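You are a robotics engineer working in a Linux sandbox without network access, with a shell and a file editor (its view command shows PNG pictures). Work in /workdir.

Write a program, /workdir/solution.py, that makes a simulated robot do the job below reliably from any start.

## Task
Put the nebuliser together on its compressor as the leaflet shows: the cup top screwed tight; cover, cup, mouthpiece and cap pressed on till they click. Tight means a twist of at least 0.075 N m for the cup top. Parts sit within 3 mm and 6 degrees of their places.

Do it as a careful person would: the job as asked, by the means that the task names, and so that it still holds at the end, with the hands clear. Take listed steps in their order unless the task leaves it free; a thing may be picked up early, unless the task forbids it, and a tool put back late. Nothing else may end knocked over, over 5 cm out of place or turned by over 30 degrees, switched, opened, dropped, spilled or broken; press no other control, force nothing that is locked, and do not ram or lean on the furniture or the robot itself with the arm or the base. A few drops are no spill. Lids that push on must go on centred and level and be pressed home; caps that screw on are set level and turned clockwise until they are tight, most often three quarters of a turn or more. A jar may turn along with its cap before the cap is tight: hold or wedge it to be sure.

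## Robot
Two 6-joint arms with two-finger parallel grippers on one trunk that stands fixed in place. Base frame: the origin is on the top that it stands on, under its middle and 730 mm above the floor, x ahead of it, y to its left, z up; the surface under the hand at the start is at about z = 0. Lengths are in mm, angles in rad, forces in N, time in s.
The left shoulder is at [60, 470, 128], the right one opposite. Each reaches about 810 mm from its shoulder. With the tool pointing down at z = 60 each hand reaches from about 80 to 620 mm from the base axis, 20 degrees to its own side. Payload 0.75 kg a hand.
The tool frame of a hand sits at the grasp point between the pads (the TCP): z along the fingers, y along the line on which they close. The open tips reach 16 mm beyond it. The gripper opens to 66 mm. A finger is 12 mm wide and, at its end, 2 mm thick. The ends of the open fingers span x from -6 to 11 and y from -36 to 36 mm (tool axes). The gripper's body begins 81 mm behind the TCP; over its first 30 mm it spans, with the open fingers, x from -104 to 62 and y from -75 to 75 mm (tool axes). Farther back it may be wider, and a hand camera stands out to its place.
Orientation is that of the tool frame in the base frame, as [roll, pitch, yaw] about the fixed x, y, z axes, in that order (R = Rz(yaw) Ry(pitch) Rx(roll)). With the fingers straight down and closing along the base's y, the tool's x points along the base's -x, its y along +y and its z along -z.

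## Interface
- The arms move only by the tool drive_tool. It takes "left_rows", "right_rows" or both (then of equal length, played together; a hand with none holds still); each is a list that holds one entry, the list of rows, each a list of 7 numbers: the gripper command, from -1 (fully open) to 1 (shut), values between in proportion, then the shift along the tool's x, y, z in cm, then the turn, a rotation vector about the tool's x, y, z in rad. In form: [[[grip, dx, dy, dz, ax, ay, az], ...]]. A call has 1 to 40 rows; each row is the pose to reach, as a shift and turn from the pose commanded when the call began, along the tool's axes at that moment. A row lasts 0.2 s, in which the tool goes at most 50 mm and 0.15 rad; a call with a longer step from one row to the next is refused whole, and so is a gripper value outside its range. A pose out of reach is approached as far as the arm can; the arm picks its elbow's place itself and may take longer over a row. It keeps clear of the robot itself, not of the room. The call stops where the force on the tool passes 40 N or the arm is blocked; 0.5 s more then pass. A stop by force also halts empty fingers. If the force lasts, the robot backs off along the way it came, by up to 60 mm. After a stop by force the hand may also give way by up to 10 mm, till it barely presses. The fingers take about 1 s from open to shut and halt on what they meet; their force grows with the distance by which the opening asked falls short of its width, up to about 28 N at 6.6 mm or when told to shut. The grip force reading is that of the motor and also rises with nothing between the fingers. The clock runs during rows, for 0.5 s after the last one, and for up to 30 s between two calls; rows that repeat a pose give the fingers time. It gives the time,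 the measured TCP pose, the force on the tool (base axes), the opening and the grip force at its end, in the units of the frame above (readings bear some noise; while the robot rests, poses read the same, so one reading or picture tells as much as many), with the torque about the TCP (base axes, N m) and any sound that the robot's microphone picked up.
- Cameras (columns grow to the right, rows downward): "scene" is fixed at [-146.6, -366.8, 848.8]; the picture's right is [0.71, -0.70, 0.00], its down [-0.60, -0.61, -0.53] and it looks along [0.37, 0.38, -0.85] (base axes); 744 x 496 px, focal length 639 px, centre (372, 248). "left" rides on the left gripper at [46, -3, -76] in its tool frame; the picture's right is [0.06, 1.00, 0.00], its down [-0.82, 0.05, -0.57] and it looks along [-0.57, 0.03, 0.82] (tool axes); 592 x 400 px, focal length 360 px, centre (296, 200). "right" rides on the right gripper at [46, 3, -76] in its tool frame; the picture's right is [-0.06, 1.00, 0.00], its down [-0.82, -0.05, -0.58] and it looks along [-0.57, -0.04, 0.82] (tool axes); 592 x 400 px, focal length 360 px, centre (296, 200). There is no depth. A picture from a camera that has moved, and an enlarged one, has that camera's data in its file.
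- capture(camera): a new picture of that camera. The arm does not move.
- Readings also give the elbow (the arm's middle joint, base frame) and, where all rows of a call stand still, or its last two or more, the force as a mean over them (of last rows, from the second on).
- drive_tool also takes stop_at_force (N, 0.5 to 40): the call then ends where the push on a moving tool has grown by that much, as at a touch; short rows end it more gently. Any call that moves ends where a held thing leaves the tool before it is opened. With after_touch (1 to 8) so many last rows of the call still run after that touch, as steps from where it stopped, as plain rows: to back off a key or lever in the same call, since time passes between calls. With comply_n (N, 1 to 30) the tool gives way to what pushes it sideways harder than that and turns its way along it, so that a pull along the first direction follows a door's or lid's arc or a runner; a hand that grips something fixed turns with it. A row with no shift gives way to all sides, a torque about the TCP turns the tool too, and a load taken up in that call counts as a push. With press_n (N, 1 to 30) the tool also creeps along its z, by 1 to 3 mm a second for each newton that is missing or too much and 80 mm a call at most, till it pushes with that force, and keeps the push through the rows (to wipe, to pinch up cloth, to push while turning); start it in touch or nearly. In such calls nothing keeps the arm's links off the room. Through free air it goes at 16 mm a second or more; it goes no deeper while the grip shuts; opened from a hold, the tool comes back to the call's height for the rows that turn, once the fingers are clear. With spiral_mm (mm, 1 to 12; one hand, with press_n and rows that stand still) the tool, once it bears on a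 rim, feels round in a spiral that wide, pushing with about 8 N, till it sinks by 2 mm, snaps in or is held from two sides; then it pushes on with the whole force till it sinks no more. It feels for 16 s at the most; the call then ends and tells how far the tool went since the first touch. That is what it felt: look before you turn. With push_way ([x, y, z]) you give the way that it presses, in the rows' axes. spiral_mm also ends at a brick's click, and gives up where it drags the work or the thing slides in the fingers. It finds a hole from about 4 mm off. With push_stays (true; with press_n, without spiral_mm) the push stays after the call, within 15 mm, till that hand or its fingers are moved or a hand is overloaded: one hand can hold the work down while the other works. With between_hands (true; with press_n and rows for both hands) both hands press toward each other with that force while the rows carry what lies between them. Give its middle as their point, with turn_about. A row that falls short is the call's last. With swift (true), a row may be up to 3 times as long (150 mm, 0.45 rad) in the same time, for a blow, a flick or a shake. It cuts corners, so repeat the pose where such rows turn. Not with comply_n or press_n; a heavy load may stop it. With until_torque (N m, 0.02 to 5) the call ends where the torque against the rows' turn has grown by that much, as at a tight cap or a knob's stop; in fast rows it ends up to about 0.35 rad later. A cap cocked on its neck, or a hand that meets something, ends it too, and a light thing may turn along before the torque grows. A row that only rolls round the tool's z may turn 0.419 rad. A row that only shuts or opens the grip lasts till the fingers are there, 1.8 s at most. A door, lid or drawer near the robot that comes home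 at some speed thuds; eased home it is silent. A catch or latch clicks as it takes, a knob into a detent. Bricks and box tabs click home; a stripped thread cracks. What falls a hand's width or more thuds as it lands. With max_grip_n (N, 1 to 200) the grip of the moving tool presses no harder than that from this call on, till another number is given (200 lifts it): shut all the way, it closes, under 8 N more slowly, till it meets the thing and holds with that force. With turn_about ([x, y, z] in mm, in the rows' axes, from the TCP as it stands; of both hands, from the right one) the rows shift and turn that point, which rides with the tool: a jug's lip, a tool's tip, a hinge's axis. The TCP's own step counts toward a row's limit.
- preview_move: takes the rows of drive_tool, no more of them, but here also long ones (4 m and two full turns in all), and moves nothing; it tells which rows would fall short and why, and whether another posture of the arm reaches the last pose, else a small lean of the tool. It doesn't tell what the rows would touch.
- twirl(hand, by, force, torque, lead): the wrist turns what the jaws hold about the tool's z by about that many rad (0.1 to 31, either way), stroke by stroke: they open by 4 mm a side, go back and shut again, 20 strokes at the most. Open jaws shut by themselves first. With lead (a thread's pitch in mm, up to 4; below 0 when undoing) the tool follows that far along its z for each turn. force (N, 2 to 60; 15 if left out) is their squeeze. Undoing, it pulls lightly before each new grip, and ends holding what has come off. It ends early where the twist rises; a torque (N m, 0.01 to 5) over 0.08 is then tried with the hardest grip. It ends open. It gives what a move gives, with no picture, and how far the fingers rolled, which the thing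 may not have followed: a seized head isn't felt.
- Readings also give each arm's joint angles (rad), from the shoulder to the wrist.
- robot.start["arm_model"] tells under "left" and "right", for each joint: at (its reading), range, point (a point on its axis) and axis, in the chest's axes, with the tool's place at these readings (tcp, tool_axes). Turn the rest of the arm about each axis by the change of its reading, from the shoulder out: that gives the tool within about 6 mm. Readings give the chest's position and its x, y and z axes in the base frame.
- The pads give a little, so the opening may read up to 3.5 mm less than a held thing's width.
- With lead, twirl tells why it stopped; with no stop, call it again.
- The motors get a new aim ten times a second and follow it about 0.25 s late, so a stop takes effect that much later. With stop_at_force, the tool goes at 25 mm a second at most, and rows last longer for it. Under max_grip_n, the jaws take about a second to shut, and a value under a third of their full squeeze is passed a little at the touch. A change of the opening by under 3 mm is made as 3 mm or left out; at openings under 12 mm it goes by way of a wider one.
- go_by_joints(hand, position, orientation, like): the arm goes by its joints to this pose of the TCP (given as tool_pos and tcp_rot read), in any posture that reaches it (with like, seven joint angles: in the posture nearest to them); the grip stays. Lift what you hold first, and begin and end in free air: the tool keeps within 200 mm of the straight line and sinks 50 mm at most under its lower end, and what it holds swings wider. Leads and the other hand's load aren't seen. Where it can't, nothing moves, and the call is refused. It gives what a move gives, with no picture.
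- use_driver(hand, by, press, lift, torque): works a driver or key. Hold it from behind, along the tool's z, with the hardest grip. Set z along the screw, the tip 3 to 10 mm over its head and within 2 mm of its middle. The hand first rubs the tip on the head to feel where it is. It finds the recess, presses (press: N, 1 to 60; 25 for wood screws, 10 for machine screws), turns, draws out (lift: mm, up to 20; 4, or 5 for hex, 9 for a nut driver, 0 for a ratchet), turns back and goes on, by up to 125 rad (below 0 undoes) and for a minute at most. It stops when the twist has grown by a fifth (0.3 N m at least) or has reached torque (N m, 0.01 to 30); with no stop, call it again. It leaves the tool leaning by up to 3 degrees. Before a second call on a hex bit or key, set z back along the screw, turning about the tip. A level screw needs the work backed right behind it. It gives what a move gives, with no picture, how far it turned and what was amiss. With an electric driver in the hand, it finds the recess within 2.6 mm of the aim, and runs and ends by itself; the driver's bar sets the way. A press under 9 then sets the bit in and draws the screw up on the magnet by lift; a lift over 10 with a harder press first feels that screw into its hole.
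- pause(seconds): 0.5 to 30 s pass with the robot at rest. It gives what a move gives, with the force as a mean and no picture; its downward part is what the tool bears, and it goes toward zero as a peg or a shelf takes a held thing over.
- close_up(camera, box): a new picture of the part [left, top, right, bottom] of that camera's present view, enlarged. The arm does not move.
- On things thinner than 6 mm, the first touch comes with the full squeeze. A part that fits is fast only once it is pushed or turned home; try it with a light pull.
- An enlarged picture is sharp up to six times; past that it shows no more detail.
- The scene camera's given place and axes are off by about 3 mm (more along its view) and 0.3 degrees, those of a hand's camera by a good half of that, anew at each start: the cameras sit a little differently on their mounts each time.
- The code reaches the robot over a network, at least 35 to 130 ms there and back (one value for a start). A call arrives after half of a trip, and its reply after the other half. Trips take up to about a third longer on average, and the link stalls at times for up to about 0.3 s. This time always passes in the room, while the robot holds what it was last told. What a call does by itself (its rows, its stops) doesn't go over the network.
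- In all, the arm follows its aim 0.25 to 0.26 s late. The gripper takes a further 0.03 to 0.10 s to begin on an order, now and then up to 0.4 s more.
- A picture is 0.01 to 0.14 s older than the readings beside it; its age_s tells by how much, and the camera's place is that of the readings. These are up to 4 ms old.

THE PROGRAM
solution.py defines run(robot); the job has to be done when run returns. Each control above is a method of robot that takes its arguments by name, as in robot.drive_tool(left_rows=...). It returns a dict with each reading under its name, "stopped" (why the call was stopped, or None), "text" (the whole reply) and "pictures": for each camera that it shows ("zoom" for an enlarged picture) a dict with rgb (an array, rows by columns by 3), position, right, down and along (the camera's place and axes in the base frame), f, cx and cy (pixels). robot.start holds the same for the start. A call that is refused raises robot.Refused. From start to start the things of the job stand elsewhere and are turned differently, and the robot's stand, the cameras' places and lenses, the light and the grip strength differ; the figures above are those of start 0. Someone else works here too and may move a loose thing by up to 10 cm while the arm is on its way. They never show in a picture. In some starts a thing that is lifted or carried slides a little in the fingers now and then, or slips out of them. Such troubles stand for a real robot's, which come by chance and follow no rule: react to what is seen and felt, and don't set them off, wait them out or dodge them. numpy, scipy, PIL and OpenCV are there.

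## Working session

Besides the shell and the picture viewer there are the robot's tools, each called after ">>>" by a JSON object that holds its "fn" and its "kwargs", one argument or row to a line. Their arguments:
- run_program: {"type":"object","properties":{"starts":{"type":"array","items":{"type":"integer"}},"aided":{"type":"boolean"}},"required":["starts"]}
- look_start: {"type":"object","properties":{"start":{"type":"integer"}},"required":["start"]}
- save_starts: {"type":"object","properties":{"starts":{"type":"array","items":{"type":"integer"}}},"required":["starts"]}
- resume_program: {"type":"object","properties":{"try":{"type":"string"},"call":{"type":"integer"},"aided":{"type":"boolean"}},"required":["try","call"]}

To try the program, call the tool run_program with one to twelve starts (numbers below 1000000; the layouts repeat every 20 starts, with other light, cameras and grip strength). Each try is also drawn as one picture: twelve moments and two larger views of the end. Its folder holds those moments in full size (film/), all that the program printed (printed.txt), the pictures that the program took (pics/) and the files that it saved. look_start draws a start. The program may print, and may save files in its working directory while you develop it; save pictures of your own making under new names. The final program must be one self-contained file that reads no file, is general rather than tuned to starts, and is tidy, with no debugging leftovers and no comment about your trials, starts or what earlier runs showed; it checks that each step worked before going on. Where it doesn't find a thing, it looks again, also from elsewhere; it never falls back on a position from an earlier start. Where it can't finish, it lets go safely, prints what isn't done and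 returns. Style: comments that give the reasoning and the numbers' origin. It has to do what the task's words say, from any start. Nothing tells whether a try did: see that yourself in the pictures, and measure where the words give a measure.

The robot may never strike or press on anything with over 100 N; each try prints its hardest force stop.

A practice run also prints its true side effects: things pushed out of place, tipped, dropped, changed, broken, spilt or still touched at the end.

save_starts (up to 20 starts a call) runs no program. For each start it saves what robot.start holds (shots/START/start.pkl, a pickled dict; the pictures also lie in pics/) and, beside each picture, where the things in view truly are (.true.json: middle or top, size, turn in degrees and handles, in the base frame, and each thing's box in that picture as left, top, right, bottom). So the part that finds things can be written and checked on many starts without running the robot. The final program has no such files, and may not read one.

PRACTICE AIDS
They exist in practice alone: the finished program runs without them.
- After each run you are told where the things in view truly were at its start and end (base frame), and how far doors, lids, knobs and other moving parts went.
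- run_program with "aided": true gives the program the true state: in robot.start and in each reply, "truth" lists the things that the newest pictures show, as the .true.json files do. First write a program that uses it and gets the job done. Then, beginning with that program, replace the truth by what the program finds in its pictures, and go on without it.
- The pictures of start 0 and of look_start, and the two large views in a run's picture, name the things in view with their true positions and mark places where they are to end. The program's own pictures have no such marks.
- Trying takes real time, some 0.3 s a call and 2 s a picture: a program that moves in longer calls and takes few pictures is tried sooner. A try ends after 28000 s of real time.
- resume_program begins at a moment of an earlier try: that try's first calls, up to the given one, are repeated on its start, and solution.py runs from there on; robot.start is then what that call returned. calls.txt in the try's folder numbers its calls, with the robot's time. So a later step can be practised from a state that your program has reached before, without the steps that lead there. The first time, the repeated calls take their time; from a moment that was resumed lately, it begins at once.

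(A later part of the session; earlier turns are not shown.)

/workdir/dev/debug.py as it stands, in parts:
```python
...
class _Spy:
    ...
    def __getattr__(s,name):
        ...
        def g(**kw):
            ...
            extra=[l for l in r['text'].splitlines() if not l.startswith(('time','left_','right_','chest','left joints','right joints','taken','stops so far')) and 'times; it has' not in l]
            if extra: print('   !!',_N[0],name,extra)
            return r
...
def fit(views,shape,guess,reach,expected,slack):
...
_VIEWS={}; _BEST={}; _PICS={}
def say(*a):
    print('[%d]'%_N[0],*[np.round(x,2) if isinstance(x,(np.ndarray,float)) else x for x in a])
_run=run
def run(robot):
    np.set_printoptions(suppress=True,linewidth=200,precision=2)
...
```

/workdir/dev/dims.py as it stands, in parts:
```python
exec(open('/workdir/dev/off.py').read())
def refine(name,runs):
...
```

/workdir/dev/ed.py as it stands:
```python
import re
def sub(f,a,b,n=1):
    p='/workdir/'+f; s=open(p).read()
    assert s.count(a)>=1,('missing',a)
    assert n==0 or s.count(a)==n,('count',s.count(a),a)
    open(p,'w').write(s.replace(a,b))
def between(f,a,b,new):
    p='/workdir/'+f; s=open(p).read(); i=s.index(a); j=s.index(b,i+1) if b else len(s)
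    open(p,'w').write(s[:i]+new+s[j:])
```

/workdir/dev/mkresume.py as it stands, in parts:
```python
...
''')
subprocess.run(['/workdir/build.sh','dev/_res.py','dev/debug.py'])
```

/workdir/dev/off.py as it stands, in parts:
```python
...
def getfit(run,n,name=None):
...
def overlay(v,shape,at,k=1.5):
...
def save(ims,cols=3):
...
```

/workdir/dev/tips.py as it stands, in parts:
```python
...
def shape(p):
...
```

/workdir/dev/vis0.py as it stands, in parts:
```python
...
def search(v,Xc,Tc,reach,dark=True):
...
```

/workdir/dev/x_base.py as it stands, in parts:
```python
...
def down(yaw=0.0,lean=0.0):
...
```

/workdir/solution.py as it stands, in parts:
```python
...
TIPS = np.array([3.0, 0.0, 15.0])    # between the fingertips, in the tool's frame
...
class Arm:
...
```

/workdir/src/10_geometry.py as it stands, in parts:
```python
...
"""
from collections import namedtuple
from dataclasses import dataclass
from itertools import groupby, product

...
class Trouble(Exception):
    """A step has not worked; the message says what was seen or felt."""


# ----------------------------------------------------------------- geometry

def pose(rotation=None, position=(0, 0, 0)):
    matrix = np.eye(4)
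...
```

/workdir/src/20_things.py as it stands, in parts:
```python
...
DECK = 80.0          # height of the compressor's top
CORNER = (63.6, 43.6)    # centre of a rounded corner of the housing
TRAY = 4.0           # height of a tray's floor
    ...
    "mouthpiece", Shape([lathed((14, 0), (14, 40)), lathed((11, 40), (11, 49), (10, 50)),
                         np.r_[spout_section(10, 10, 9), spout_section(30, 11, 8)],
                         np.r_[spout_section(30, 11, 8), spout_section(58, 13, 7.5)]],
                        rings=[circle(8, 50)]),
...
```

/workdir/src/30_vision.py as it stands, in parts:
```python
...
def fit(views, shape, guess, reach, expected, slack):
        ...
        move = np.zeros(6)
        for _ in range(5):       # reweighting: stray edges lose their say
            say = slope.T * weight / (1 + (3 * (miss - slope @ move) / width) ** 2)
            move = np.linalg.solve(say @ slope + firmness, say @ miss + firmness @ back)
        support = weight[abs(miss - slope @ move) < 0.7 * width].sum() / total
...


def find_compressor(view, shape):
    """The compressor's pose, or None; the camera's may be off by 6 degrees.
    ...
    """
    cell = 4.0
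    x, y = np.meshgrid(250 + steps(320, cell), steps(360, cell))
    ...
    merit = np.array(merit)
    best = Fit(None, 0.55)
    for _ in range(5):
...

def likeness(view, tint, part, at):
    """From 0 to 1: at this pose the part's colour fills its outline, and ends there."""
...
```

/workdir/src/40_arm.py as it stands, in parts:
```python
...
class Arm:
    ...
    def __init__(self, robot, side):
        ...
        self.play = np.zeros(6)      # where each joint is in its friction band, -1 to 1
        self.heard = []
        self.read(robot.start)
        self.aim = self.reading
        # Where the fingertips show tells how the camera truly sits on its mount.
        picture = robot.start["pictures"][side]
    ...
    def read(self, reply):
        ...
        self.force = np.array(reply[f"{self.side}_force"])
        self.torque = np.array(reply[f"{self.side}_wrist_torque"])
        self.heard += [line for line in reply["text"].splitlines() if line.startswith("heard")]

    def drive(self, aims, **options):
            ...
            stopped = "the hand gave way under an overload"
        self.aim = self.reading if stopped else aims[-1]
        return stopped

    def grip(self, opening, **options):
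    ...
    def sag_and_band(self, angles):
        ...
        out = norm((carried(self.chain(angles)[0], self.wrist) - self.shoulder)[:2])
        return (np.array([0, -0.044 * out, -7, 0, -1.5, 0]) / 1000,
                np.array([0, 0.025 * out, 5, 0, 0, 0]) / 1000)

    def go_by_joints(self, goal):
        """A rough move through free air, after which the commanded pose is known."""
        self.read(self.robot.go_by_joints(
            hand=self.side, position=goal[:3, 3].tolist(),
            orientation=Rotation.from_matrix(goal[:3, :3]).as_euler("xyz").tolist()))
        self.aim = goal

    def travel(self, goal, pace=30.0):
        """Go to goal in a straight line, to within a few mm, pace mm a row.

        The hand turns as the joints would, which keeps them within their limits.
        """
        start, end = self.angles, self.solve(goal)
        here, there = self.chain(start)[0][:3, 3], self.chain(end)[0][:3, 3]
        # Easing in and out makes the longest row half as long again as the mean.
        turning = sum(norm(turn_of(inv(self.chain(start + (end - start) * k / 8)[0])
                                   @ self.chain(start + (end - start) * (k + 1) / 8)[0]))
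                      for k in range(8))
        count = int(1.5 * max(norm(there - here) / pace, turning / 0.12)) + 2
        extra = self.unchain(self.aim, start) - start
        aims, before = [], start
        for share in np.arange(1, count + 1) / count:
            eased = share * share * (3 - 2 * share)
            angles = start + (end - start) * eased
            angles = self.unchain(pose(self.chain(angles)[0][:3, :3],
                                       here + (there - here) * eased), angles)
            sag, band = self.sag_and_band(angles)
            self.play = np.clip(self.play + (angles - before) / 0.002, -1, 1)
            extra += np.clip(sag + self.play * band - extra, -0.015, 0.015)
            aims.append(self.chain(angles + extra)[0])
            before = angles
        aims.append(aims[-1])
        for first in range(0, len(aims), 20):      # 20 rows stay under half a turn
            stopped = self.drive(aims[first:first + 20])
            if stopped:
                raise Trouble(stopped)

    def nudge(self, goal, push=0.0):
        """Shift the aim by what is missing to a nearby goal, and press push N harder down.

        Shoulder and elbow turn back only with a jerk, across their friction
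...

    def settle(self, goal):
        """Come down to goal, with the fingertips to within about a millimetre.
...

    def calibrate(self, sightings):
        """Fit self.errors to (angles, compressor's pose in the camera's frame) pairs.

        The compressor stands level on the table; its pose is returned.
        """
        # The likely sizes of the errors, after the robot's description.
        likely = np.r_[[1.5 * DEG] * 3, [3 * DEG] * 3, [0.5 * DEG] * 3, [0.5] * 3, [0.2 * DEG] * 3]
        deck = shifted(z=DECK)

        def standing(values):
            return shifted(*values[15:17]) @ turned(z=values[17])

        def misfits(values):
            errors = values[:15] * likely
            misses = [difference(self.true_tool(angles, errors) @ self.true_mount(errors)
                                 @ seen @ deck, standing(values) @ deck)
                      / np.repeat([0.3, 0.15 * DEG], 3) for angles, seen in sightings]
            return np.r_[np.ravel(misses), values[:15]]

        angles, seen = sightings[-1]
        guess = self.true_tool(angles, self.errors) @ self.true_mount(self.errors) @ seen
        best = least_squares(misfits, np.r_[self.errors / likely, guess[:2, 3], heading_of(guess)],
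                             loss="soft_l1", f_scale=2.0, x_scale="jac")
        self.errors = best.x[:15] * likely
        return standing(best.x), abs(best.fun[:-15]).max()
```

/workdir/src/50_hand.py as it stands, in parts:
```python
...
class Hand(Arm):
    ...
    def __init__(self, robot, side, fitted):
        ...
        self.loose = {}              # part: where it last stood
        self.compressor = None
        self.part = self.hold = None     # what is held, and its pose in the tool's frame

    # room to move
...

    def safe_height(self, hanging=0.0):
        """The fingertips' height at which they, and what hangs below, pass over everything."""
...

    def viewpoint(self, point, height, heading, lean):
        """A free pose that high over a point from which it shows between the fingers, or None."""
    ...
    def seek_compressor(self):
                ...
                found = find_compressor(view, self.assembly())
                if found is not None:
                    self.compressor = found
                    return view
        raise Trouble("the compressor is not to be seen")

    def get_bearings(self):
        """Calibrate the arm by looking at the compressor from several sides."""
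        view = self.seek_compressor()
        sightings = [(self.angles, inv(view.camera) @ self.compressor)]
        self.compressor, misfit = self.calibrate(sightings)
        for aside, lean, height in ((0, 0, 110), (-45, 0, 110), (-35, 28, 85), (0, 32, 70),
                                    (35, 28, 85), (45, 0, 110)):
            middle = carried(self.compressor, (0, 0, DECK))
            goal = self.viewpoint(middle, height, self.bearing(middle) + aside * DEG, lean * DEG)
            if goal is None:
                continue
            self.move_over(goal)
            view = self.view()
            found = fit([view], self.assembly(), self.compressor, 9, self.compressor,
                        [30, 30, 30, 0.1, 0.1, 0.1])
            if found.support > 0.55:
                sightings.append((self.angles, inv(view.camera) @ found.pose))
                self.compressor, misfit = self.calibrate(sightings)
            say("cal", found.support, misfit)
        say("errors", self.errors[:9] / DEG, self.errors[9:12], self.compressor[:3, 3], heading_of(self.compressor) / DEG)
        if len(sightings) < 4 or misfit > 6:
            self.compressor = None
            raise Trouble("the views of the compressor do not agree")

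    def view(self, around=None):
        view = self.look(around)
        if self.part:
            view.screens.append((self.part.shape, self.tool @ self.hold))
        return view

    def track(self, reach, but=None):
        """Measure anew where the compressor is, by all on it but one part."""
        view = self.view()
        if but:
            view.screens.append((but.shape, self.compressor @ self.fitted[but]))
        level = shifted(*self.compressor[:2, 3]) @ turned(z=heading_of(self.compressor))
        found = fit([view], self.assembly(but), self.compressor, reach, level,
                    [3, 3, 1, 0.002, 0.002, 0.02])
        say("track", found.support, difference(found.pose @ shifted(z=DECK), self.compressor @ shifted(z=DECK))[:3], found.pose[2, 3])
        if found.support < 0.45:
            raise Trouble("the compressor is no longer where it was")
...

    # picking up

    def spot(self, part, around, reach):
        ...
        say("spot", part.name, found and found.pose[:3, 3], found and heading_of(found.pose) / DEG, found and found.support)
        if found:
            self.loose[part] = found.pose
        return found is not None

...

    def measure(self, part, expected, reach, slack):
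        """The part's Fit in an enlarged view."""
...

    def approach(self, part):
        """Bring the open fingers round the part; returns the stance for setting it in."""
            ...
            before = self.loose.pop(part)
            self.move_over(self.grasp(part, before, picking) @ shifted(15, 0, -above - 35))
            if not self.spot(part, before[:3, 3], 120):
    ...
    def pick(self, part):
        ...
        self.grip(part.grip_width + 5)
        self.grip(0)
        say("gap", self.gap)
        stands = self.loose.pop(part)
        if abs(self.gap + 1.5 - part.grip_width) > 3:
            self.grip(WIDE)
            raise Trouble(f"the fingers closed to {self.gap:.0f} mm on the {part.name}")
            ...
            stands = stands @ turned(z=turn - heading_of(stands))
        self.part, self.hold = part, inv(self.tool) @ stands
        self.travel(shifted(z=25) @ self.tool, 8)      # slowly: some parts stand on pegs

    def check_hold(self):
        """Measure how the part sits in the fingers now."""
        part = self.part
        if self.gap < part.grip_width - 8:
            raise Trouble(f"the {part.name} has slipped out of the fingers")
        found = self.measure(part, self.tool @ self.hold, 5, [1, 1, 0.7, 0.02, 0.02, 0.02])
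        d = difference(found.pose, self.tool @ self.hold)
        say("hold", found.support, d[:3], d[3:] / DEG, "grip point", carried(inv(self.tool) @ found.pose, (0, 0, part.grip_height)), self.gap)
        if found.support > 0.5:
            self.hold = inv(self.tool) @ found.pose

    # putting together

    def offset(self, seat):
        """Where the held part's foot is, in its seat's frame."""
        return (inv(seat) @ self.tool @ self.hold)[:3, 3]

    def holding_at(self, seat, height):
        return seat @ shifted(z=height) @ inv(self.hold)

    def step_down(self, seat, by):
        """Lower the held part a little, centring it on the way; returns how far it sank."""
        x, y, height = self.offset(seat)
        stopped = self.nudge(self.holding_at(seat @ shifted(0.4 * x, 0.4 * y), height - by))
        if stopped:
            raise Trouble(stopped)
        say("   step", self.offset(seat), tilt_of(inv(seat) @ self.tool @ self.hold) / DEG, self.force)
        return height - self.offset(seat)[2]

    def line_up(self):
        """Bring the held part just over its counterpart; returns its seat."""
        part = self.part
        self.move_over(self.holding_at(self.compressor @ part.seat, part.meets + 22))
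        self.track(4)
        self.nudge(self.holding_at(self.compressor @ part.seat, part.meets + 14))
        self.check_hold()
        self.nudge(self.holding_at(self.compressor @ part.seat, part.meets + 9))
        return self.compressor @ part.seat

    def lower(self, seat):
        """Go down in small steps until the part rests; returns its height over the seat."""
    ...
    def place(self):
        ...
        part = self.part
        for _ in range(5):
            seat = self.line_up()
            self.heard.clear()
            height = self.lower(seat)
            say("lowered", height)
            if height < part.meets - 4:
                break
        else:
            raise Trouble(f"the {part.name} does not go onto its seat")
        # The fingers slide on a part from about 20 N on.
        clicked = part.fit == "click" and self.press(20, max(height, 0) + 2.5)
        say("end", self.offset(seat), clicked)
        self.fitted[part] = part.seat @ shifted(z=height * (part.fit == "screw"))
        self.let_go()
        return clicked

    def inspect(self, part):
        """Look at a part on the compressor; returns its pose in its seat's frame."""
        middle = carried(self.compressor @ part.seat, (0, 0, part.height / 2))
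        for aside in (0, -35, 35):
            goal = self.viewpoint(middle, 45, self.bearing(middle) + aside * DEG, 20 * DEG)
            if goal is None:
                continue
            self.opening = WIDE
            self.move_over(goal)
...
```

```bash
cd /workdir && cp -r src /tmp/src_ctx2 && cat > /tmp/e.py <<'E'
import sys; sys.path.insert(0,'/workdir/dev')
from ed import *
f='src/40_arm.py'
sub(f,"""        self.heard = []
        self.read(robot.start)
        self.aim = self.reading
""","""        self.clicked = False
        self.read(robot.start)
        # The commanded pose, from which rows count; a stop leaves it in doubt.
        self.aim, self.aim_known = self.reading, False
""")
sub(f,"""        self.torque = np.array(reply[f"{self.side}_wrist_torque"])
        self.heard += [line for line in reply["text"].splitlines() if line.startswith("heard")]
""","""        self.clicked |= bool(re.search("heard:.*(snap|click)", reply["text"]))
""")
sub('src/10_geometry.py',"from collections import namedtuple","import re\nfrom collections import namedtuple")
sub(f,"""        self.aim = self.reading if stopped else aims[-1]
""","""        self.aim = self.reading if stopped else aims[-1]
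        self.aim_known &= not stopped
""")
sub(f,"""        return (np.array([0, -0.044 * out, -7, 0, -1.5, 0]) / 1000,
                np.array([0, 0.025 * out, 5, 0, 0, 0]) / 1000)""","""        return (np.array([0, 4 - 0.05 * out, -8, 0, -1, 0]) / 1000,
                np.array([0, 0.027 * out, 6.5, 0, 0, 0]) / 1000)""")
between(f,"    def go_by_joints(","    def settle(",'''    def go_by_joints(self, goal):
        """A rough move through free air, after which the commanded pose is known."""
        like = np.zeros(7)
        like[self.joints] = self.solve(goal)
        aim = self.chain(like[self.joints])[0]
        self.read(self.robot.go_by_joints(
            hand=self.side, position=aim[:3, 3].tolist(), like=like.tolist(),
            orientation=Rotation.from_matrix(aim[:3, :3]).as_euler("xyz").tolist()))
        self.aim, self.aim_known = aim, True

    def follow(self, path, keep_push=False, **options):
        """Go through these joint angles, a row each, leading the joints by their lag."""
        aims, before = [], self.angles
        lead = self.unchain(self.aim, before) - before
        for angles in path:
            sag, band = self.sag_and_band(angles)
            play = np.clip(self.play + (angles - before) / 0.002, -1, 1)
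            lead += ((play - self.play) * band if keep_push
                     else np.clip(sag + play * band - lead, -0.015, 0.015))
            aims.append(self.chain(angles + lead)[0])
            before, self.play = angles, play
        for first in range(0, len(aims), 20):      # 20 rows stay under half a turn
            stopped = self.drive(aims[first:first + 20], **options)
            if stopped:
                return stopped
        return None

    def travel(self, goal, pace=30.0):
        """Go to goal in a straight line, to within a few mm, pace mm a row.

        The hand turns as the joints would, which keeps them within their limits.
        """
        start, end = self.angles, self.solve(goal)
        marks = [self.chain(angles)[0] for angles in np.linspace(start, end, 9)]
        here, there = marks[0][:3, 3], marks[-1][:3, 3]
        turning = 8 * max(norm(turn_of(inv(one) @ other)) for one, other in zip(marks, marks[1:]))
        # Easing in and out makes the longest row half as long again as the mean.
        count = int(1.5 * max(norm(there - here) / pace, turning / 0.12)) + 2
        path = []
        for share in np.r_[1:count + 1, count] / count:
            eased = share * share * (3 - 2 * share)
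            angles = start + (end - start) * eased
            path.append(self.unchain(pose(self.chain(angles)[0][:3, :3],
                                          here + (there - here) * eased), angles))
        stopped = self.follow(path)
        if stopped:
            raise Trouble(stopped)

    def nudge(self, goal, push=0.0):
        """Shift the aim by what is missing to a nearby goal, and press push N harder down.

        Shoulder and elbow turn back only with a jerk, across their friction
        band, so the other joints stand in for them where little is missing.
        """
        start = self.angles
        band = self.sag_and_band(start)[1]
        jacobian = self.chain(start)[1]
        # A degree of tilt is about as bad as a millimetre aside, a jerk half as bad.
        weighted = jacobian * np.c_[[1, 1, 0.5, 50, 50, 50]]
        wanted = weighted @ (self.solve(goal, start) - start)
        missing = min((np.linalg.lstsq(weighted * [1, *used, 1, 1, 1], wanted, rcond=None)[0]
                       for used in product((1, 0), repeat=2)),
                      key=lambda turns: norm(weighted @ turns - wanted)
                      + (turns * self.play < -1e-6) @ np.array([0, 0.55, 0.35, 0, 0, 0]))
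        way = np.where(abs(missing) > 0.0015, np.sign(missing), self.play)
        change = missing + (way - self.play) * band - push * jacobian[2] / STIFFNESS
        aimed = self.unchain(self.aim, start)
        count = 1 + int(abs(missing).max() / 0.02)
        self.play = way
        return self.drive([self.chain(aimed + change - missing * k / count)[0]
                           for k in range(count - 1, -1, -1)])

''')
between(f,"    def calibrate(",None,'''    def calibrate(self, sightings):
        """Fit self.errors to (angles, compressor's pose in the camera's frame) pairs.

        The compressor stands level on the table.  Returned are its pose and
        each sighting's misfit, in standard deviations.
        """
        # The likely sizes of the errors, after the robot's description.
        likely = np.r_[[1.5 * DEG] * 3, [3 * DEG] * 3, [0.5 * DEG] * 3, [0.5] * 3, [0.2 * DEG] * 3]
        deck = shifted(z=DECK)

        def standing(values):
            return shifted(*values[15:17]) @ turned(z=values[17])

        def misfits(values):
            errors = values[:15] * likely
            misses = [difference(self.true_tool(angles, errors) @ self.true_mount(errors)
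                                 @ seen @ deck, standing(values) @ deck)
                      / np.repeat([0.3, 0.15 * DEG], 3) for angles, seen in sightings]
            return np.r_[np.ravel(misses), values[:15]]

        angles, seen = sightings[-1]
        guess = self.chain(angles)[0] @ self.mount @ seen
        best = least_squares(misfits, np.r_[np.zeros(15), guess[:2, 3], heading_of(guess)],
                             loss="soft_l1", f_scale=2.0, x_scale="jac")
        self.errors = best.x[:15] * likely
        return standing(best.x), abs(best.fun[:-15]).reshape(-1, 6).max(1)
''')
sub('src/20_things.py',"""                         np.r_[spout_section(10, 10, 9), spout_section(30, 11, 8)],
                         np.r_[spout_section(30, 11, 8), spout_section(58, 13, 7.5)]],""","""                         np.r_[spout_section(10, 10, 9), spout_section(58, 13, 7.5)]],""")
E
python3 /tmp/e.py; cat dev/dims.py; ls runs/019_start0/*mouth*; cat runs/019_start5/printed.txt | head -20
```

```text
exec(open('/workdir/dev/off.py').read())
def refine(name,runs):
    p=PARTS[name]; rows=[]; keys={}; nv=0; stat={}; sup=[]
    for run in runs:
        D=load(run)
        for f in D['fits']:
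            if f['name']!=name or D['pics'][f['views'][-1][0]]['f']<420: continue
            v=mkview(D,f['views'][-1]); r=fit([v],p.shape,f['pose'],1.5,f['pose'],[2,2,2,.02,.02,.02]); at=r.pose; sup.append(r.support)
            if r.support<.55: continue
            mid,span=v.edges(p.shape,at); pts=carried(at,mid); px=v.pixels(pts); nr,L=v.across(at,mid,span); sc=v.scale(pts.mean(0))
            off,ok=v.nearest_edges(px,nr,.8*sc)
            pull=np.stack([((v.pixels(pts+.01*a)-px)*nr).sum(1) for a in at[:3,:3].T],1)/.01/sc
            for m,s,u,o,k,l in zip(mid,span,pull,off/sc,ok,L/sc):
                rad=norm(m[:2]); ring=abs(s[2])<1e-6
                if rad>p.radius+.5: continue
                key=('ring',round(rad,1),round(m[2],1)) if ring else ('side',round(rad*2)/2 if norm(s[:2])<.05 else -1,0)
                stat.setdefault(key,[]).append(k and abs(o)<.7)
                if k and abs(o)<.7: rows.append((nv,np.r_[u,np.cross(m,u)],keys.setdefault(key,len(keys)),(u[:2]@m[:2]/rad,u[2]*ring),o,l))
            nv+=1
    A=np.zeros((len(rows),6*nv+2*len(keys))); b=np.array([r[4] for r in rows]); l=np.array([r[5] for r in rows])
    for i,(k,j,g,d,o,_) in enumerate(rows): A[i,6*k:6*k+6]=j; A[i,6*nv+2*g:6*nv+2*g+2]=d
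    pr=np.r_[np.tile([1,1,1,.01,.01,.01],nv),np.ravel([(.03 if k[0]=='side' and k[1]>=p.radius-.1 else .7,.02 if k[2] in(0,p.height) else .7) for k in keys])]; x=np.zeros(len(pr))
    for _ in range(10):
        w=l/2/(1+((b-A@x)/.15)**2)/.15**2; x=np.linalg.solve((A.T*w)@A+np.diag(pr**-2.),(A.T*w)@b)
    print(name,nv,'views; support',np.array(sup),'res',np.median(abs(b-A@x)).round(3))
    for k in sorted(keys): print('   ',k[0],float(k[1]),float(k[2]),x[6*nv+2*keys[k]:][:2],'found %.2f of %d'%(np.mean(stat[k]),len(stat[k])))
for name in sys.argv[1].split(','): refine(name,sys.argv[2:])
runs/019_start0/o0223_mouthpiece.jpg
runs/019_start0/o0310_mouthpiece.jpg
runs/019_start0/o0315_mouthpiece.jpg
runs/019_start0/o0324_mouthpiece.jpg
runs/019_start0/o0339_mouthpiece.jpg
runs/019_start0/o0366_mouthpiece.jpg
runs/019_start0/o0386_mouthpiece.jpg
[6] cal 0.89 0.64
[8] cal 0.88 1.06
[10] cal 0.86 1.26
[12] cal 0.87 1.42
[14] cal 0.82 1.57
[16] cal 0.87 1.52
[16] errors [ 0.    0.59 -0.4  -3.5  -0.98 -1.23  0.05 -0.13 -0.09] [ 0.12 -0.17  0.19] [197.55  -0.99   0.  ] 91.39
[21] cal 0.64 13.03
[23] cal 0.84 21.14
[25] cal 0.84 22.01
[27] cal 0.83 22.67
[29] cal 0.86 22.83
[31] cal 0.85 22.53
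[31] errors [ 1.45 -0.29  0.46 -1.84 -0.72  5.24  0.4   0.07  0.06] [-0.1   0.3  -0.77] [175.49  -8.2    0.  ] 91.58
Traceback (most recent call last):
  File "solution.py", line 1296, in run
    try: _run(_Spy(robot))
         ~~~~^^^^^^^^^^^^^
  File "solution.py", line 1234, in run
    hand.get_bearings()
```

```bash
cd /workdir && cat > /tmp/a.py <<'E'
exec(open('/workdir/dev/off.py').read())
ims=[]
for n in (310,315,324,339,366,386):
    v,f=getfit('019_start0',n,'mouthpiece')
    r=fit([v],MOUTHPIECE.shape,f['pose'],1.5,f['pose'],f['slack']); print(n,f['support'],r.support,difference(r.pose,f['pose']))
    ims.append(cv2.resize(overlay(v,MOUTHPIECE.shape,r.pose,1),(650,440)))
save(ims)
E
python3 /tmp/a.py
```

```text
310 0.7887526665126013 0.8837074310563601 [ 0.07 -0.03 -0.23  0.    0.    0.  ]
315 0.775160016898922 0.8526506332666595 [ 0.07 -0.02 -0.04  0.   -0.   -0.  ]
324 0.7851886015524216 0.8460251453706701 [ 0.01  0.02 -0.01  0.    0.   -0.  ]
339 0.7527893668839158 0.8342477938476862 [ 0.01  0.03 -0.03  0.    0.   -0.  ]
366 0.7094941729892384 0.7790399278354416 [-0.02 -0.03  0.08  0.   -0.   -0.  ]
386 0.7084160133773383 0.7807150168190425 [ 0.01  0.12 -0.04  0.    0.    0.  ]
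```

View /workdir/pics/m.png

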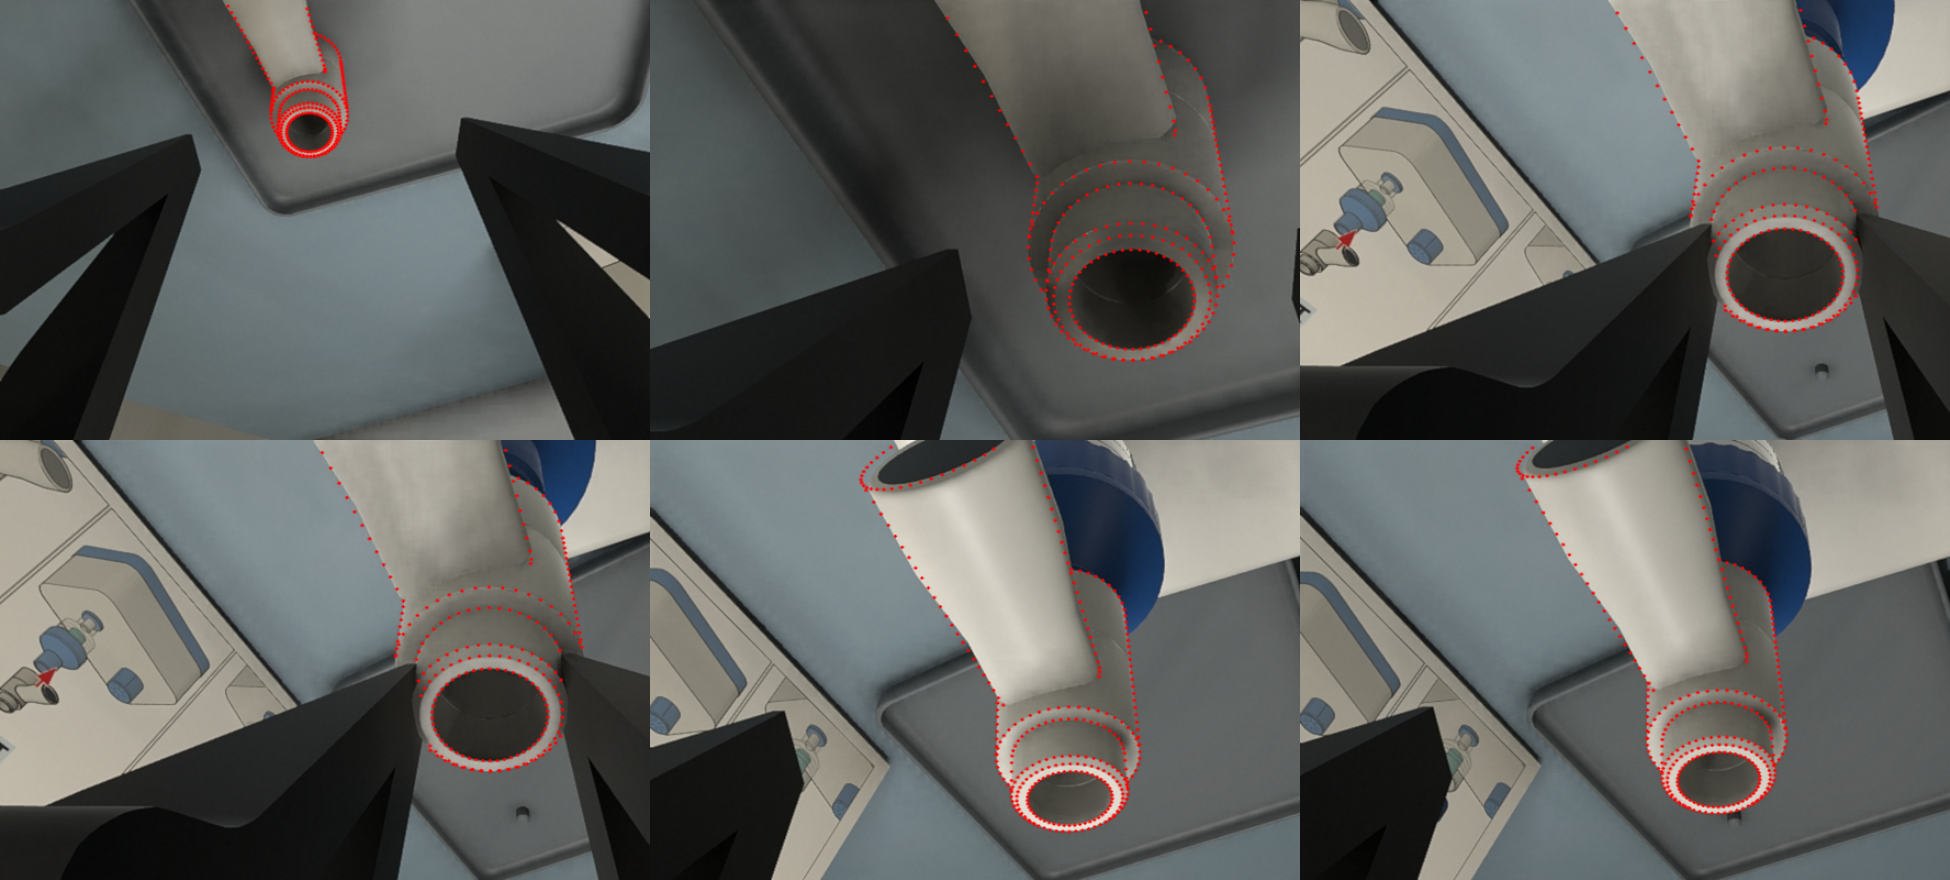

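```bash
cd /workdir && cat > /tmp/e.py <<'E'
import sys; sys.path.insert(0,'/workdir/dev')
from ed import *
f='src/50_hand.py'
sub(f,"""        self.compressor = None
        self.part = self.hold = None     # what is held, and its pose in the tool's frame
""","""        self.compressor = None       # its pose, as calibrated
        # What is held, its pose in the tool's frame, and where it was taken from.
        self.part = self.hold = self.origin = None
""")
between(f,"    def safe_height(","    def viewpoint(",'''    def safe_height(self, hanging=None):
        """The fingertips' height at which they, and a part in them, pass over everything."""
        hanging = hanging or self.part
        tops = [at[2, 3] + part.height for part, at in self.fitted.items()]
        return max([SPIGOT, *tops]) + (hanging.grip_height if hanging else 0) + 22

    def move_over(self, goal):
        """Rise to a safe height, cross over and come down at goal."""
        here, there = (max(0.0, self.safe_height() - carried(at, TIPS)[2])
                       for at in (self.tool, goal))
        if here > 5:
            self.travel(shifted(z=here) @ self.tool)
        if not self.aim_known:
            self.go_by_joints(shifted(z=15) @ self.tool)      # it sags by about that much
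        self.travel(shifted(z=there) @ goal)
        if there > 0:
            self.travel(goal)

''')
sub('src/20_things.py',"""CORNER = (""","""SPIGOT = 98.0        # height of the air outlet's tip
CORNER = (""")
between(f,"    def get_bearings(","    # picking up",'''    def get_bearings(self):
        """Calibrate the arm by looking at the compressor from several sides."""
        self.opening = WIDE
        view = self.seek_compressor()
        sightings = [(self.angles, inv(view.camera) @ self.compressor)]
        self.compressor, misfits = self.calibrate(sightings)
        for aside, lean, height in ((0, 0, 110), (-45, 0, 110), (-35, 28, 85), (0, 32, 70),
                                    (35, 28, 85), (45, 0, 110)):
            middle = carried(self.compressor, (0, 0, DECK))
            goal = self.viewpoint(middle, height, self.bearing(middle) + aside * DEG, lean * DEG)
            if goal is None:
                continue
            self.move_over(goal)
            view = self.view()
            found = find_compressor(view, self.assembly(), self.compressor)
            if found:
                sightings.append((self.angles, inv(view.camera) @ found.pose))
                self.compressor, misfits = self.calibrate(sightings)
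            say("cal", found and found.support, misfits)
        # One earlier sighting may be a false one; the last must agree, or it has been moved.
        if misfits.max() > 5 and misfits.argmax() < len(sightings) - 1:
            del sightings[misfits.argmax()]
            self.compressor, misfits = self.calibrate(sightings)
        say("errors", self.errors[:9] / DEG, self.errors[9:12], self.compressor[:3, 3], heading_of(self.compressor) / DEG)
        if len(sightings) < 4 or misfits.max() > 5:
            raise Displaced("the views of the compressor do not agree")

    def view(self, around=None):
        view = self.look(around)
        if self.part:
            view.screens.append((self.part.shape, self.tool @ self.hold))
        return view

    def seat_of(self, part):
        """Check that the compressor is in its place, and refine a part's seat by that look."""
        view = self.view()
        if part in self.fitted:
            view.screens.append((part.shape, self.compressor @ self.fitted[part]))
        # One flat view tells the distance worse than the calibration does: little slack.
        found = fit([view], self.assembly(but=part), self.compressor, 4, self.compressor,
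                    [0.15, 0.15, 0.15, 3e-4, 3e-4, 2e-3])
        strayed = difference(found.pose @ part.seat, self.compressor @ part.seat)[:3]
        say("track", found.support, strayed, len(view.edges(self.assembly(but=part), self.compressor)[0]))
        if found.support < 0.55 or norm(strayed) > 3:
            raise Displaced("the compressor is no longer where it was")
        return found.pose @ part.seat

''')
sub(f,"""                if found is not None:
                    self.compressor = found
""","""                if found:
                    self.compressor = found.pose
""")
sub('src/10_geometry.py','''felt."""
''','''felt."""


class Displaced(Trouble):
    """The compressor has to be found anew."""
''')
v='src/30_vision.py'
between(v,"def find_compressor(","    cell = 4.0",'''def bright_oblongs(view):
    """Rough poses of things like the compressor's top, the likeliest first.

    They are sought in a plan of the table; the camera may be off by 6 degrees.
    """
''')
between(v,"    best = Fit(None, 0.55)","def likeness(",'''    for _ in range(5):
        turn, row, column = np.unravel_index(merit.argmax(), merit.shape)
        merit[:, norm(plan - plan[row, column], axis=2) < 40] = -np.inf
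        yield shifted(*plan[row, column, :2]) @ turned(z=headings[turn])


def find_compressor(view, shape, expected=None):
    """The Fit of the compressor with what is on it, or None."""
    best = Fit(None, 0.6)
    for oblong in chain([] if expected is None else [expected], bright_oblongs(view)):
        for guess in (oblong, oblong @ turned(z=np.pi)):
            # Without socket and outlet in view, the two ends look alike.
            ends = carried(guess, [(SOCKET["x"], 0, DECK), (OUTLET["x"], 0, DECK)])
            if guess is expected or view.shows(ends).all():
                slack = [30, 30, 30, 0.1, 0.1, 0.1]
                rough = fit([view], shape, guess, 10, guess, slack)
                best = max(best, fit([view], shape, rough.pose, 5, guess, slack),
                           key=lambda found: found.support)
        if best.support > 0.75:
            break
    return None if best.pose is None else best


''')
sub('src/10_geometry.py',"import groupby","import chain, groupby")
between(f,"    def measure(","    def approach(",'''    def measure(self, part, expected, reach, slack, others=()):
        """The part's Fit in an enlarged view, within reach mm of the expected pose or others."""
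        corners = carried(expected, part.shape.bits[:, 0])
        middle = corners.mean(0)
        view = self.look(middle + (corners - middle) * (1.1 + reach / part.radius))
        view.screens.append((self.assembly(but=part), self.compressor))
        field = view.directions(reach / 6 * view.scale(middle))
        grid = np.array([shifted(*shift) for shift in product(steps(reach, reach / 6), repeat=3)])
        strayed = norm(grid[:, :3, 3] @ expected[:3, :3] / slack[:3], axis=1)
        best = Fit(expected, 0.0)
        for guess in (expected, *others):
            merit = scan(view, field, part.shape, guess, grid @ guess) - 0.01 * strayed
            found = fit([view], part.shape, grid[merit.argmax()] @ guess, 1.5, guess, slack)
            if found.support > best.support + 0.04:
                best = found
            if best.support > 0.85:
                break
        return best

''')
sub(f,"shifted(15, 0, -above - 35)","shifted(24, 0, -above - 35)")
sub(f,"""        self.part, self.hold = part, inv(self.tool) @ stands
""","""        self.part, self.hold, self.origin = part, inv(self.tool) @ stands, stands
""")
between(f,"    def check_hold(",None,'''    def check_hold(self):
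        """Measure how the part sits in the fingers now; it may have slid or swung in them."""
        part, expected = self.part, self.tool @ self.hold
        if self.gap < part.grip_width - 8:
            raise Trouble(f"the {part.name} has slipped out of the fingers")
        pads = self.tool @ shifted(*TIPS)
        swung = [pads @ turned(y=angle * DEG) @ inv(pads) @ expected
                 for angle in (6, -6, 12, -12, 18, -18, 25, -25)]
        found = self.measure(part, expected, 6, [1, 1, 0.7, 0.02, 0.02, 0.02], swung)
        say("hold", found.support, difference(found.pose, expected) / [1, 1, 1, DEG, DEG, DEG], "grip point", carried(inv(self.tool) @ found.pose, (0, 0, part.grip_height)), self.gap)
        if found.support < 0.5:
            raise Trouble(f"the {part.name} does not show in the fingers as it should")
        self.hold = inv(self.tool) @ found.pose

    # putting together

    def offset(self, seat):
        """Where the held part's foot is, in its seat's frame."""
        return (inv(seat) @ self.tool @ self.hold)[:3, 3]

    def holding_at(self, seat, height):
        return seat @ shifted(z=height) @ inv(self.hold)

    def line_up(self):
        """Bring the held part just over its counterpart; returns its seat."""
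        part = self.part
        over = self.holding_at(self.compressor @ part.seat, part.meets + 22)
        # A hand that leans far looks out over the compressor, unless it stands back.
        back = -150 * over[:2, 2] * (over[2, 2] > -np.cos(26 * DEG))
        self.move_over(shifted(*back) @ over)
        seat = self.seat_of(part)
        if back.any():
            self.travel(over)
        self.nudge(self.holding_at(seat, part.meets + 14))
        self.check_hold()
        if not self.reaches(self.holding_at(seat, part.meets + 14), 590):
            raise Trouble(f"the {part.name} has swung too far in the fingers")
        self.nudge(self.holding_at(seat, part.meets + 9))
        return seat

    def lower(self, seat):
        """Go down in small steps, centring the part, until it rests; returns its height."""
        stalls = 0
        x, y, height = self.offset(seat)
        while stalls < 3 and height > -2:
            # Only part of the miss is made good in a step, to average out jitter.
            stopped = self.nudge(self.holding_at(seat @ shifted(0.4 * x, 0.4 * y), height - 2))
            if stopped:
                raise Trouble(stopped)
            say("   step", self.offset(seat), tilt_of(inv(seat) @ self.tool @ self.hold) / DEG, self.force)
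            stalls = stalls + 1 if height - self.offset(seat)[2] < 0.7 else 0
            x, y, height = self.offset(seat)
        return height

    def press(self, limit, travel):
        """Push straight down, harder and harder: till it clicks, to limit N, or for travel mm."""
        start, aims, sunk = self.tool, [], 0.0
        while not self.clicked and self.force[2] < limit and sunk < travel and len(aims) < 14:
            aims.append(self.aim)
            if self.nudge(shifted(z=-sunk) @ start, push=3.0):
                return           # the stop has taken the push off
            say("   press", difference(self.tool, start)[:3], self.force)
            sunk = start[2, 3] - self.tool[2, 3]
        if aims:
            self.drive(aims[::-1])

    def let_go(self):
        part, self.part = self.part, None
        self.nudge(self.tool, push=-5.0)       # or the hand would spring down on opening
        self.grip(part.grip_width + 12)
        self.travel(shifted(z=part.height - part.grip_height + 15) @ self.tool, 12)
        self.opening = WIDE

    def put_back(self):
        """Set the held part down where it was taken from."""
        self.move_over(self.holding_at(self.origin, 30))
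        with suppress(Trouble):
            self.check_hold()
        self.lower(self.origin)
        self.loose[self.part] = self.origin
        self.let_go()

    def place(self):
        """Set the held part onto its counterpart, push a part that clicks, and let go."""
        part = self.part
        # If it keeps landing on the rim, the measurement is a little off: feel around.
        for aside in ((0, 0), (0, 0), (0, 1.5), (0, -1.5), (1.5, 0), (-1.5, 0)):
            seat = shifted(*aside) @ self.line_up()
            self.clicked = False
            height = self.lower(seat)
            say("lowered", height)
            if height < part.meets - 4:
                break
        else:
            raise Trouble(f"the {part.name} does not go onto its seat")
        if part.fit == "click":
            self.press(15, max(height, 0) + 2.5)     # the fingers slide from about 20 N on
        say("end", self.offset(seat), self.clicked)
        self.fitted[part] = part.seat @ shifted(z=max(self.offset(seat)[2], 0))
        self.let_go()

    def inspect(self, part):
        """Look at a part on the compressor; returns its pose in its seat's frame."""
        middle = carried(self.compressor @ part.seat, (0, 0, part.height / 2))
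        self.opening = WIDE
        for aside in (0, -35, 35):
            goal = self.viewpoint(middle, 45, self.bearing(middle) + aside * DEG, 20 * DEG)
            if goal is None:
                continue
            self.move_over(goal)
            seat = self.seat_of(part)
            found = self.measure(part, seat @ inv(part.seat) @ self.fitted[part], 5,
                                 [0.7, 0.7, 3, 0.02, 0.02, 0.1], [seat])
            off = inv(seat) @ found.pose
            say("inspect", part.name, found.support, off[:3, 3], turn_of(off) / DEG)
            if found.support > 0.5:
                self.fitted[part] = part.seat @ shifted(z=max(off[2, 3], 0))
                return off
        del self.fitted[part]
        raise Trouble(f"the {part.name} is not to be seen on its seat")

    def press_home(self, part):
        """Push on the part's top with both fingertips, which cannot slide; True at a click."""
        top = carried(self.compressor @ self.fitted[part], (0, 0, part.height))
        for lean in np.arange(5, 50, 4) * DEG:
            # Leaning fingertips touch with their edge, 4.5 mm from their middle.
            goal = hand_at(top, self.bearing(top), lean) @ shifted(-4.5, 0, -1)
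            if self.reaches(shifted(z=25) @ goal):
                break
        self.opening, self.clicked = part.press_gap, False
        self.move_over(shifted(z=20) @ goal)
        self.settle(shifted(z=2) @ goal)
        for _ in range(3):
            self.nudge(shifted(z=-1) @ goal)
        self.press(34, self.fitted[part][2, 3] - part.seat[2, 3] + 4)     # 25 N and friction
        self.travel(shifted(z=20) @ goal, 12)
        return self.clicked

    def strokes(self, part):
        """How the hand can go far round the part, as upright as may be: start, turn, lean."""
        at = self.compressor @ self.fitted[part]
        headings = self.bearing(at[:3, 3]) - steps(150, 10) * DEG
        for lean in np.arange(0, 40, 5) * DEG:
            # With the tool's axis on the part's, an upright hand only has to roll.
            poses = [self.grasp(part, at, (heading, lean)) @ shifted(x=2.5) for heading in headings]
            free = [self.reaches(goal, 565 if lean else 585) and self.clearance(goal, part) > 8
                    for goal in poses]
            runs = [list(run) for good, run in groupby(range(len(poses)), free.__getitem__) if good]
            longest = max(runs, key=len, default=[])
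            if len(longest) > (8 if lean else 20):
                return poses[longest[0]], (len(longest) - 1) * 10 * DEG, lean
        raise Trouble(f"there is no room to turn the {part.name}")

    def twist(self, axis, turns, **options):
        """Turn clockwise to each of turns in a row: about an upright axis, or else the tool's."""
        path = [self.angles]
        for turn in turns:
            path.append(self.angles + np.eye(6)[5] * turn * self.roll_sense if axis is None else
                        self.solve(axis @ turned(z=-turn) @ inv(axis) @ self.tool, path[-1]))
        return self.follow(path[1:], keep_push=True, **options)

    def screw(self, part):
        """Turn the part clockwise, stroke by stroke; True once it withstands a twist."""
        first, stroke, lean = self.strokes(part)
        axis = self.compressor @ part.seat if lean else None
        self.opening, tight = WIDE, False
        self.move_over(shifted(z=14) @ first)
        for _ in range(int(6 * np.pi / stroke) + 1):     # the thread takes one and a half turns
            self.settle(first)
            self.grip(part.grip_width + 5)
            # So light a grip slips at about 0.3 N m, long before the compressor turns along.
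            self.grip(0, max_grip_n=15)
            self.nudge(self.tool, push=4.0)      # the thread takes only under a push
            start = self.tool
            if self.twist(axis, np.arange(0.08, stroke, 0.08), until_torque=0.12):
                # The wrist's spring makes 0.25 N m of 0.025 rad.
                before = self.tool
                self.twist(axis, [0.025] * 4)
                say("twist", difference(self.tool, before)[5] * 1000)
                tight = abs(difference(self.tool, before)[5]) < 0.012
            say("stroke", stroke, lean, self.gap, carried(inv(self.compressor @ part.seat) @ self.tool, TIPS), difference(self.tool, start)[:3], self.force)
            first = shifted(z=np.clip(self.tool[2, 3] - start[2, 3], -0.5 * stroke, 0)) @ first
            self.nudge(self.tool, push=-5.0)
            self.grip(WIDE, max_grip_n=200)
            if tight:
                break
            self.travel(shifted(z=14) @ self.tool)
            self.travel(shifted(z=14) @ first)
        return tight
''')
open('/workdir/src/60_job.py','w').write('''

# ------------------------------------------------------------------- the job

class Job:
    """The leaflet's steps, shared out between the two hands."""

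    ATTEMPTS = 5

    def __init__(self, robot):
        self.troubles = (Trouble, robot.Refused)
        self.fitted = {}         # the parts that are on the compressor, with their poses on it
        self.fast = set()        # those that have clicked or are tight
        self.hands = [Hand(robot, side, self.fitted) for side in TRAYS]
        self.busy = None

    def use(self, hand):
        """Give the middle of the table to one hand; the other one waits at home."""
        if self.busy not in (None, hand):
            self.busy.move_over(self.busy.home)
        self.busy = hand
        if hand and hand.compressor is None:
            hand.get_bearings()
        return hand

    def bring(self, part):
        hand = self.use(next(hand for hand in self.hands if part in TRAYS[hand.side]))
        self.fast.discard(part)
        hand.pick(part)
        try:
            hand.place()
        finally:
            if part in self.fitted and (hand.clicked or part.fit == "loose"):
                self.fast.add(part)

    def finisher(self, part):
        """The hand to check and fasten a part: an outstretched arm sees and presses badly."""
        seat = (self.use(self.busy).compressor @ part.seat)[:2, 3]
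        if norm(seat - self.busy.shoulder[:2]) < 525:
            return self.busy
        return self.use(min(self.hands, key=lambda hand: norm(seat - hand.shoulder[:2])))

    def put_on(self, part):
        """Do one step of the leaflet, or what is left of it, and check the result."""
        if part not in self.fitted:
            self.bring(part)
        hand = self.finisher(part)
        off = hand.inspect(part)
        if part not in self.fast:
            if not (hand.screw if part.fit == "screw" else hand.press_home)(part):
                raise Trouble(f"the {part.name} is on its seat, but not fast")
            self.fast.add(part)
            off = hand.inspect(part)
        away, askew = norm(off[:3, 3]), tilt_of(off) if part.round else norm(turn_of(off))
        if away > 3 or askew > 6 * DEG:
            self.fast.discard(part)
            raise Trouble(f"the {part.name} sits {away:.1f} mm and {askew / DEG:.0f} degrees off")
        self.fitted[part] = part.seat

    def free_hands(self):
        """Put back what a hand still holds."""
        for hand in self.hands:
            if hand.part and hand.gap > hand.part.grip_width - 8:
                hand.put_back()
            hand.part, hand.opening = None, WIDE

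    def step(self, part):
        """Try a step until it has worked; False if it does not."""
        for _ in range(self.ATTEMPTS):
            try:
                self.put_on(part)
                say("DONE", part.name)
                return True
            except self.troubles as trouble:
                print(f"With the {part.name}: {trouble}")
                with suppress(*self.troubles):
                    self.free_hands()
                if isinstance(trouble, Displaced):
                    for hand in self.hands:
                        hand.compressor = None
        return False

    def run(self):
        for hand in self.hands:
            hand.go_by_joints(hand.home)
        left_over = list(dropwhile(self.step, LEAFLET_ORDER))
        with suppress(*self.troubles):
            self.use(None)
        if left_over:
            print("Not done:", ", ".join(part.name for part in left_over))
        else:
            print("The nebuliser is put together.")


def run(robot):
    Job(robot).run()
''')
sub('src/10_geometry.py',"import chain, groupby","import chain, dropwhile, groupby")
sub('src/10_geometry.py',"from dataclasses","from contextlib import suppress\nfrom dataclasses")
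d='dev/debug.py'
sub(d,"""def say(*a):
    print('[%d]'%_N[0],*[np.round(x,2) if isinstance(x,(np.ndarray,float)) else x for x in a])""","""_SAY=[]; _print=print
def say(*a):
    _SAY.append(' '.join(str(x) for x in ['[%d]'%_N[0],*[np.round(x,2) if isinstance(x,(np.ndarray,float)) else x for x in a]]))
    open('say.txt','w').write('\\n'.join(_SAY)+'\\n')
def print(*a,**k):
    _print('[%d]'%_N[0],*a,**k); say('PRINT',*a)""")
sub(d,"if extra: print('   !!',_N[0],name,extra)","if extra: say('   !!',name,extra)")
sub(d,"_run=run\n","_run=run\n")
E
python3 /tmp/e.py; cat > build.sh <<'E'
#!/bin/bash
cd /workdir
if [ $# -gt 0 ]; then cat src/[0-9]*.py "$@" > solution.py; else cat src/[0-9]*.py | grep -v '^ *say(' > solution.py; fi
python3 -c "import solution"
E
grep -n "say" src/30_vision.py; sed -i 's/            say = slope.T/            vote = slope.T/; s/solve(say @ slope + firmness, say @ miss/solve(vote @ slope + firmness, vote @ miss/; s/lose their say/lose their vote/' src/30_vision.py; grep -n "chain" src/*.py | grep -v "self\.\(un\)\?chain"; ./build.sh dev/debug.py; python3 -m pyflakes solution.py 2>&1 | head
```

```text
127:    slack says how far the pose may lie from the expected one: standard
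160:        for _ in range(5):       # reweighting: stray edges lose their say
161:            say = slope.T * weight / (1 + (3 * (miss - slope @ move) / width) ** 2)
162:            move = np.linalg.solve(say @ slope + firmness, say @ miss + firmness @ back)
src/10_geometry.py:15:from itertools import chain, dropwhile, groupby, product
src/30_vision.py:199:    for oblong in chain([] if expected is None else [expected], bright_oblongs(view)):
src/40_arm.py:60:    def chain(self, angles):
src/40_arm.py:70:    def unchain(self, goal, angles):
python3.13: No module named pyflakes
```

```bash
cd /workdir && python3 - <<'E'
import sys; sys.path.insert(0,'/workdir/dev')
from ed import *
sub('src/50_hand.py',"""        self.grip(0)
""","""        self.grip(0, max_grip_n=200)
""")
sub('src/50_hand.py',"self.grip(WIDE, max_grip_n=200)","self.grip(WIDE)")
E
./build.sh dev/debug.py; cat > dev/s.sh <<'E'
#!/bin/bash
grep -v "   step\|   press\| cal " /workdir/runs/$1/say.txt | cut -c1-${2:-150}
E
chmod +x dev/s.sh
```

```text
(no output)
```

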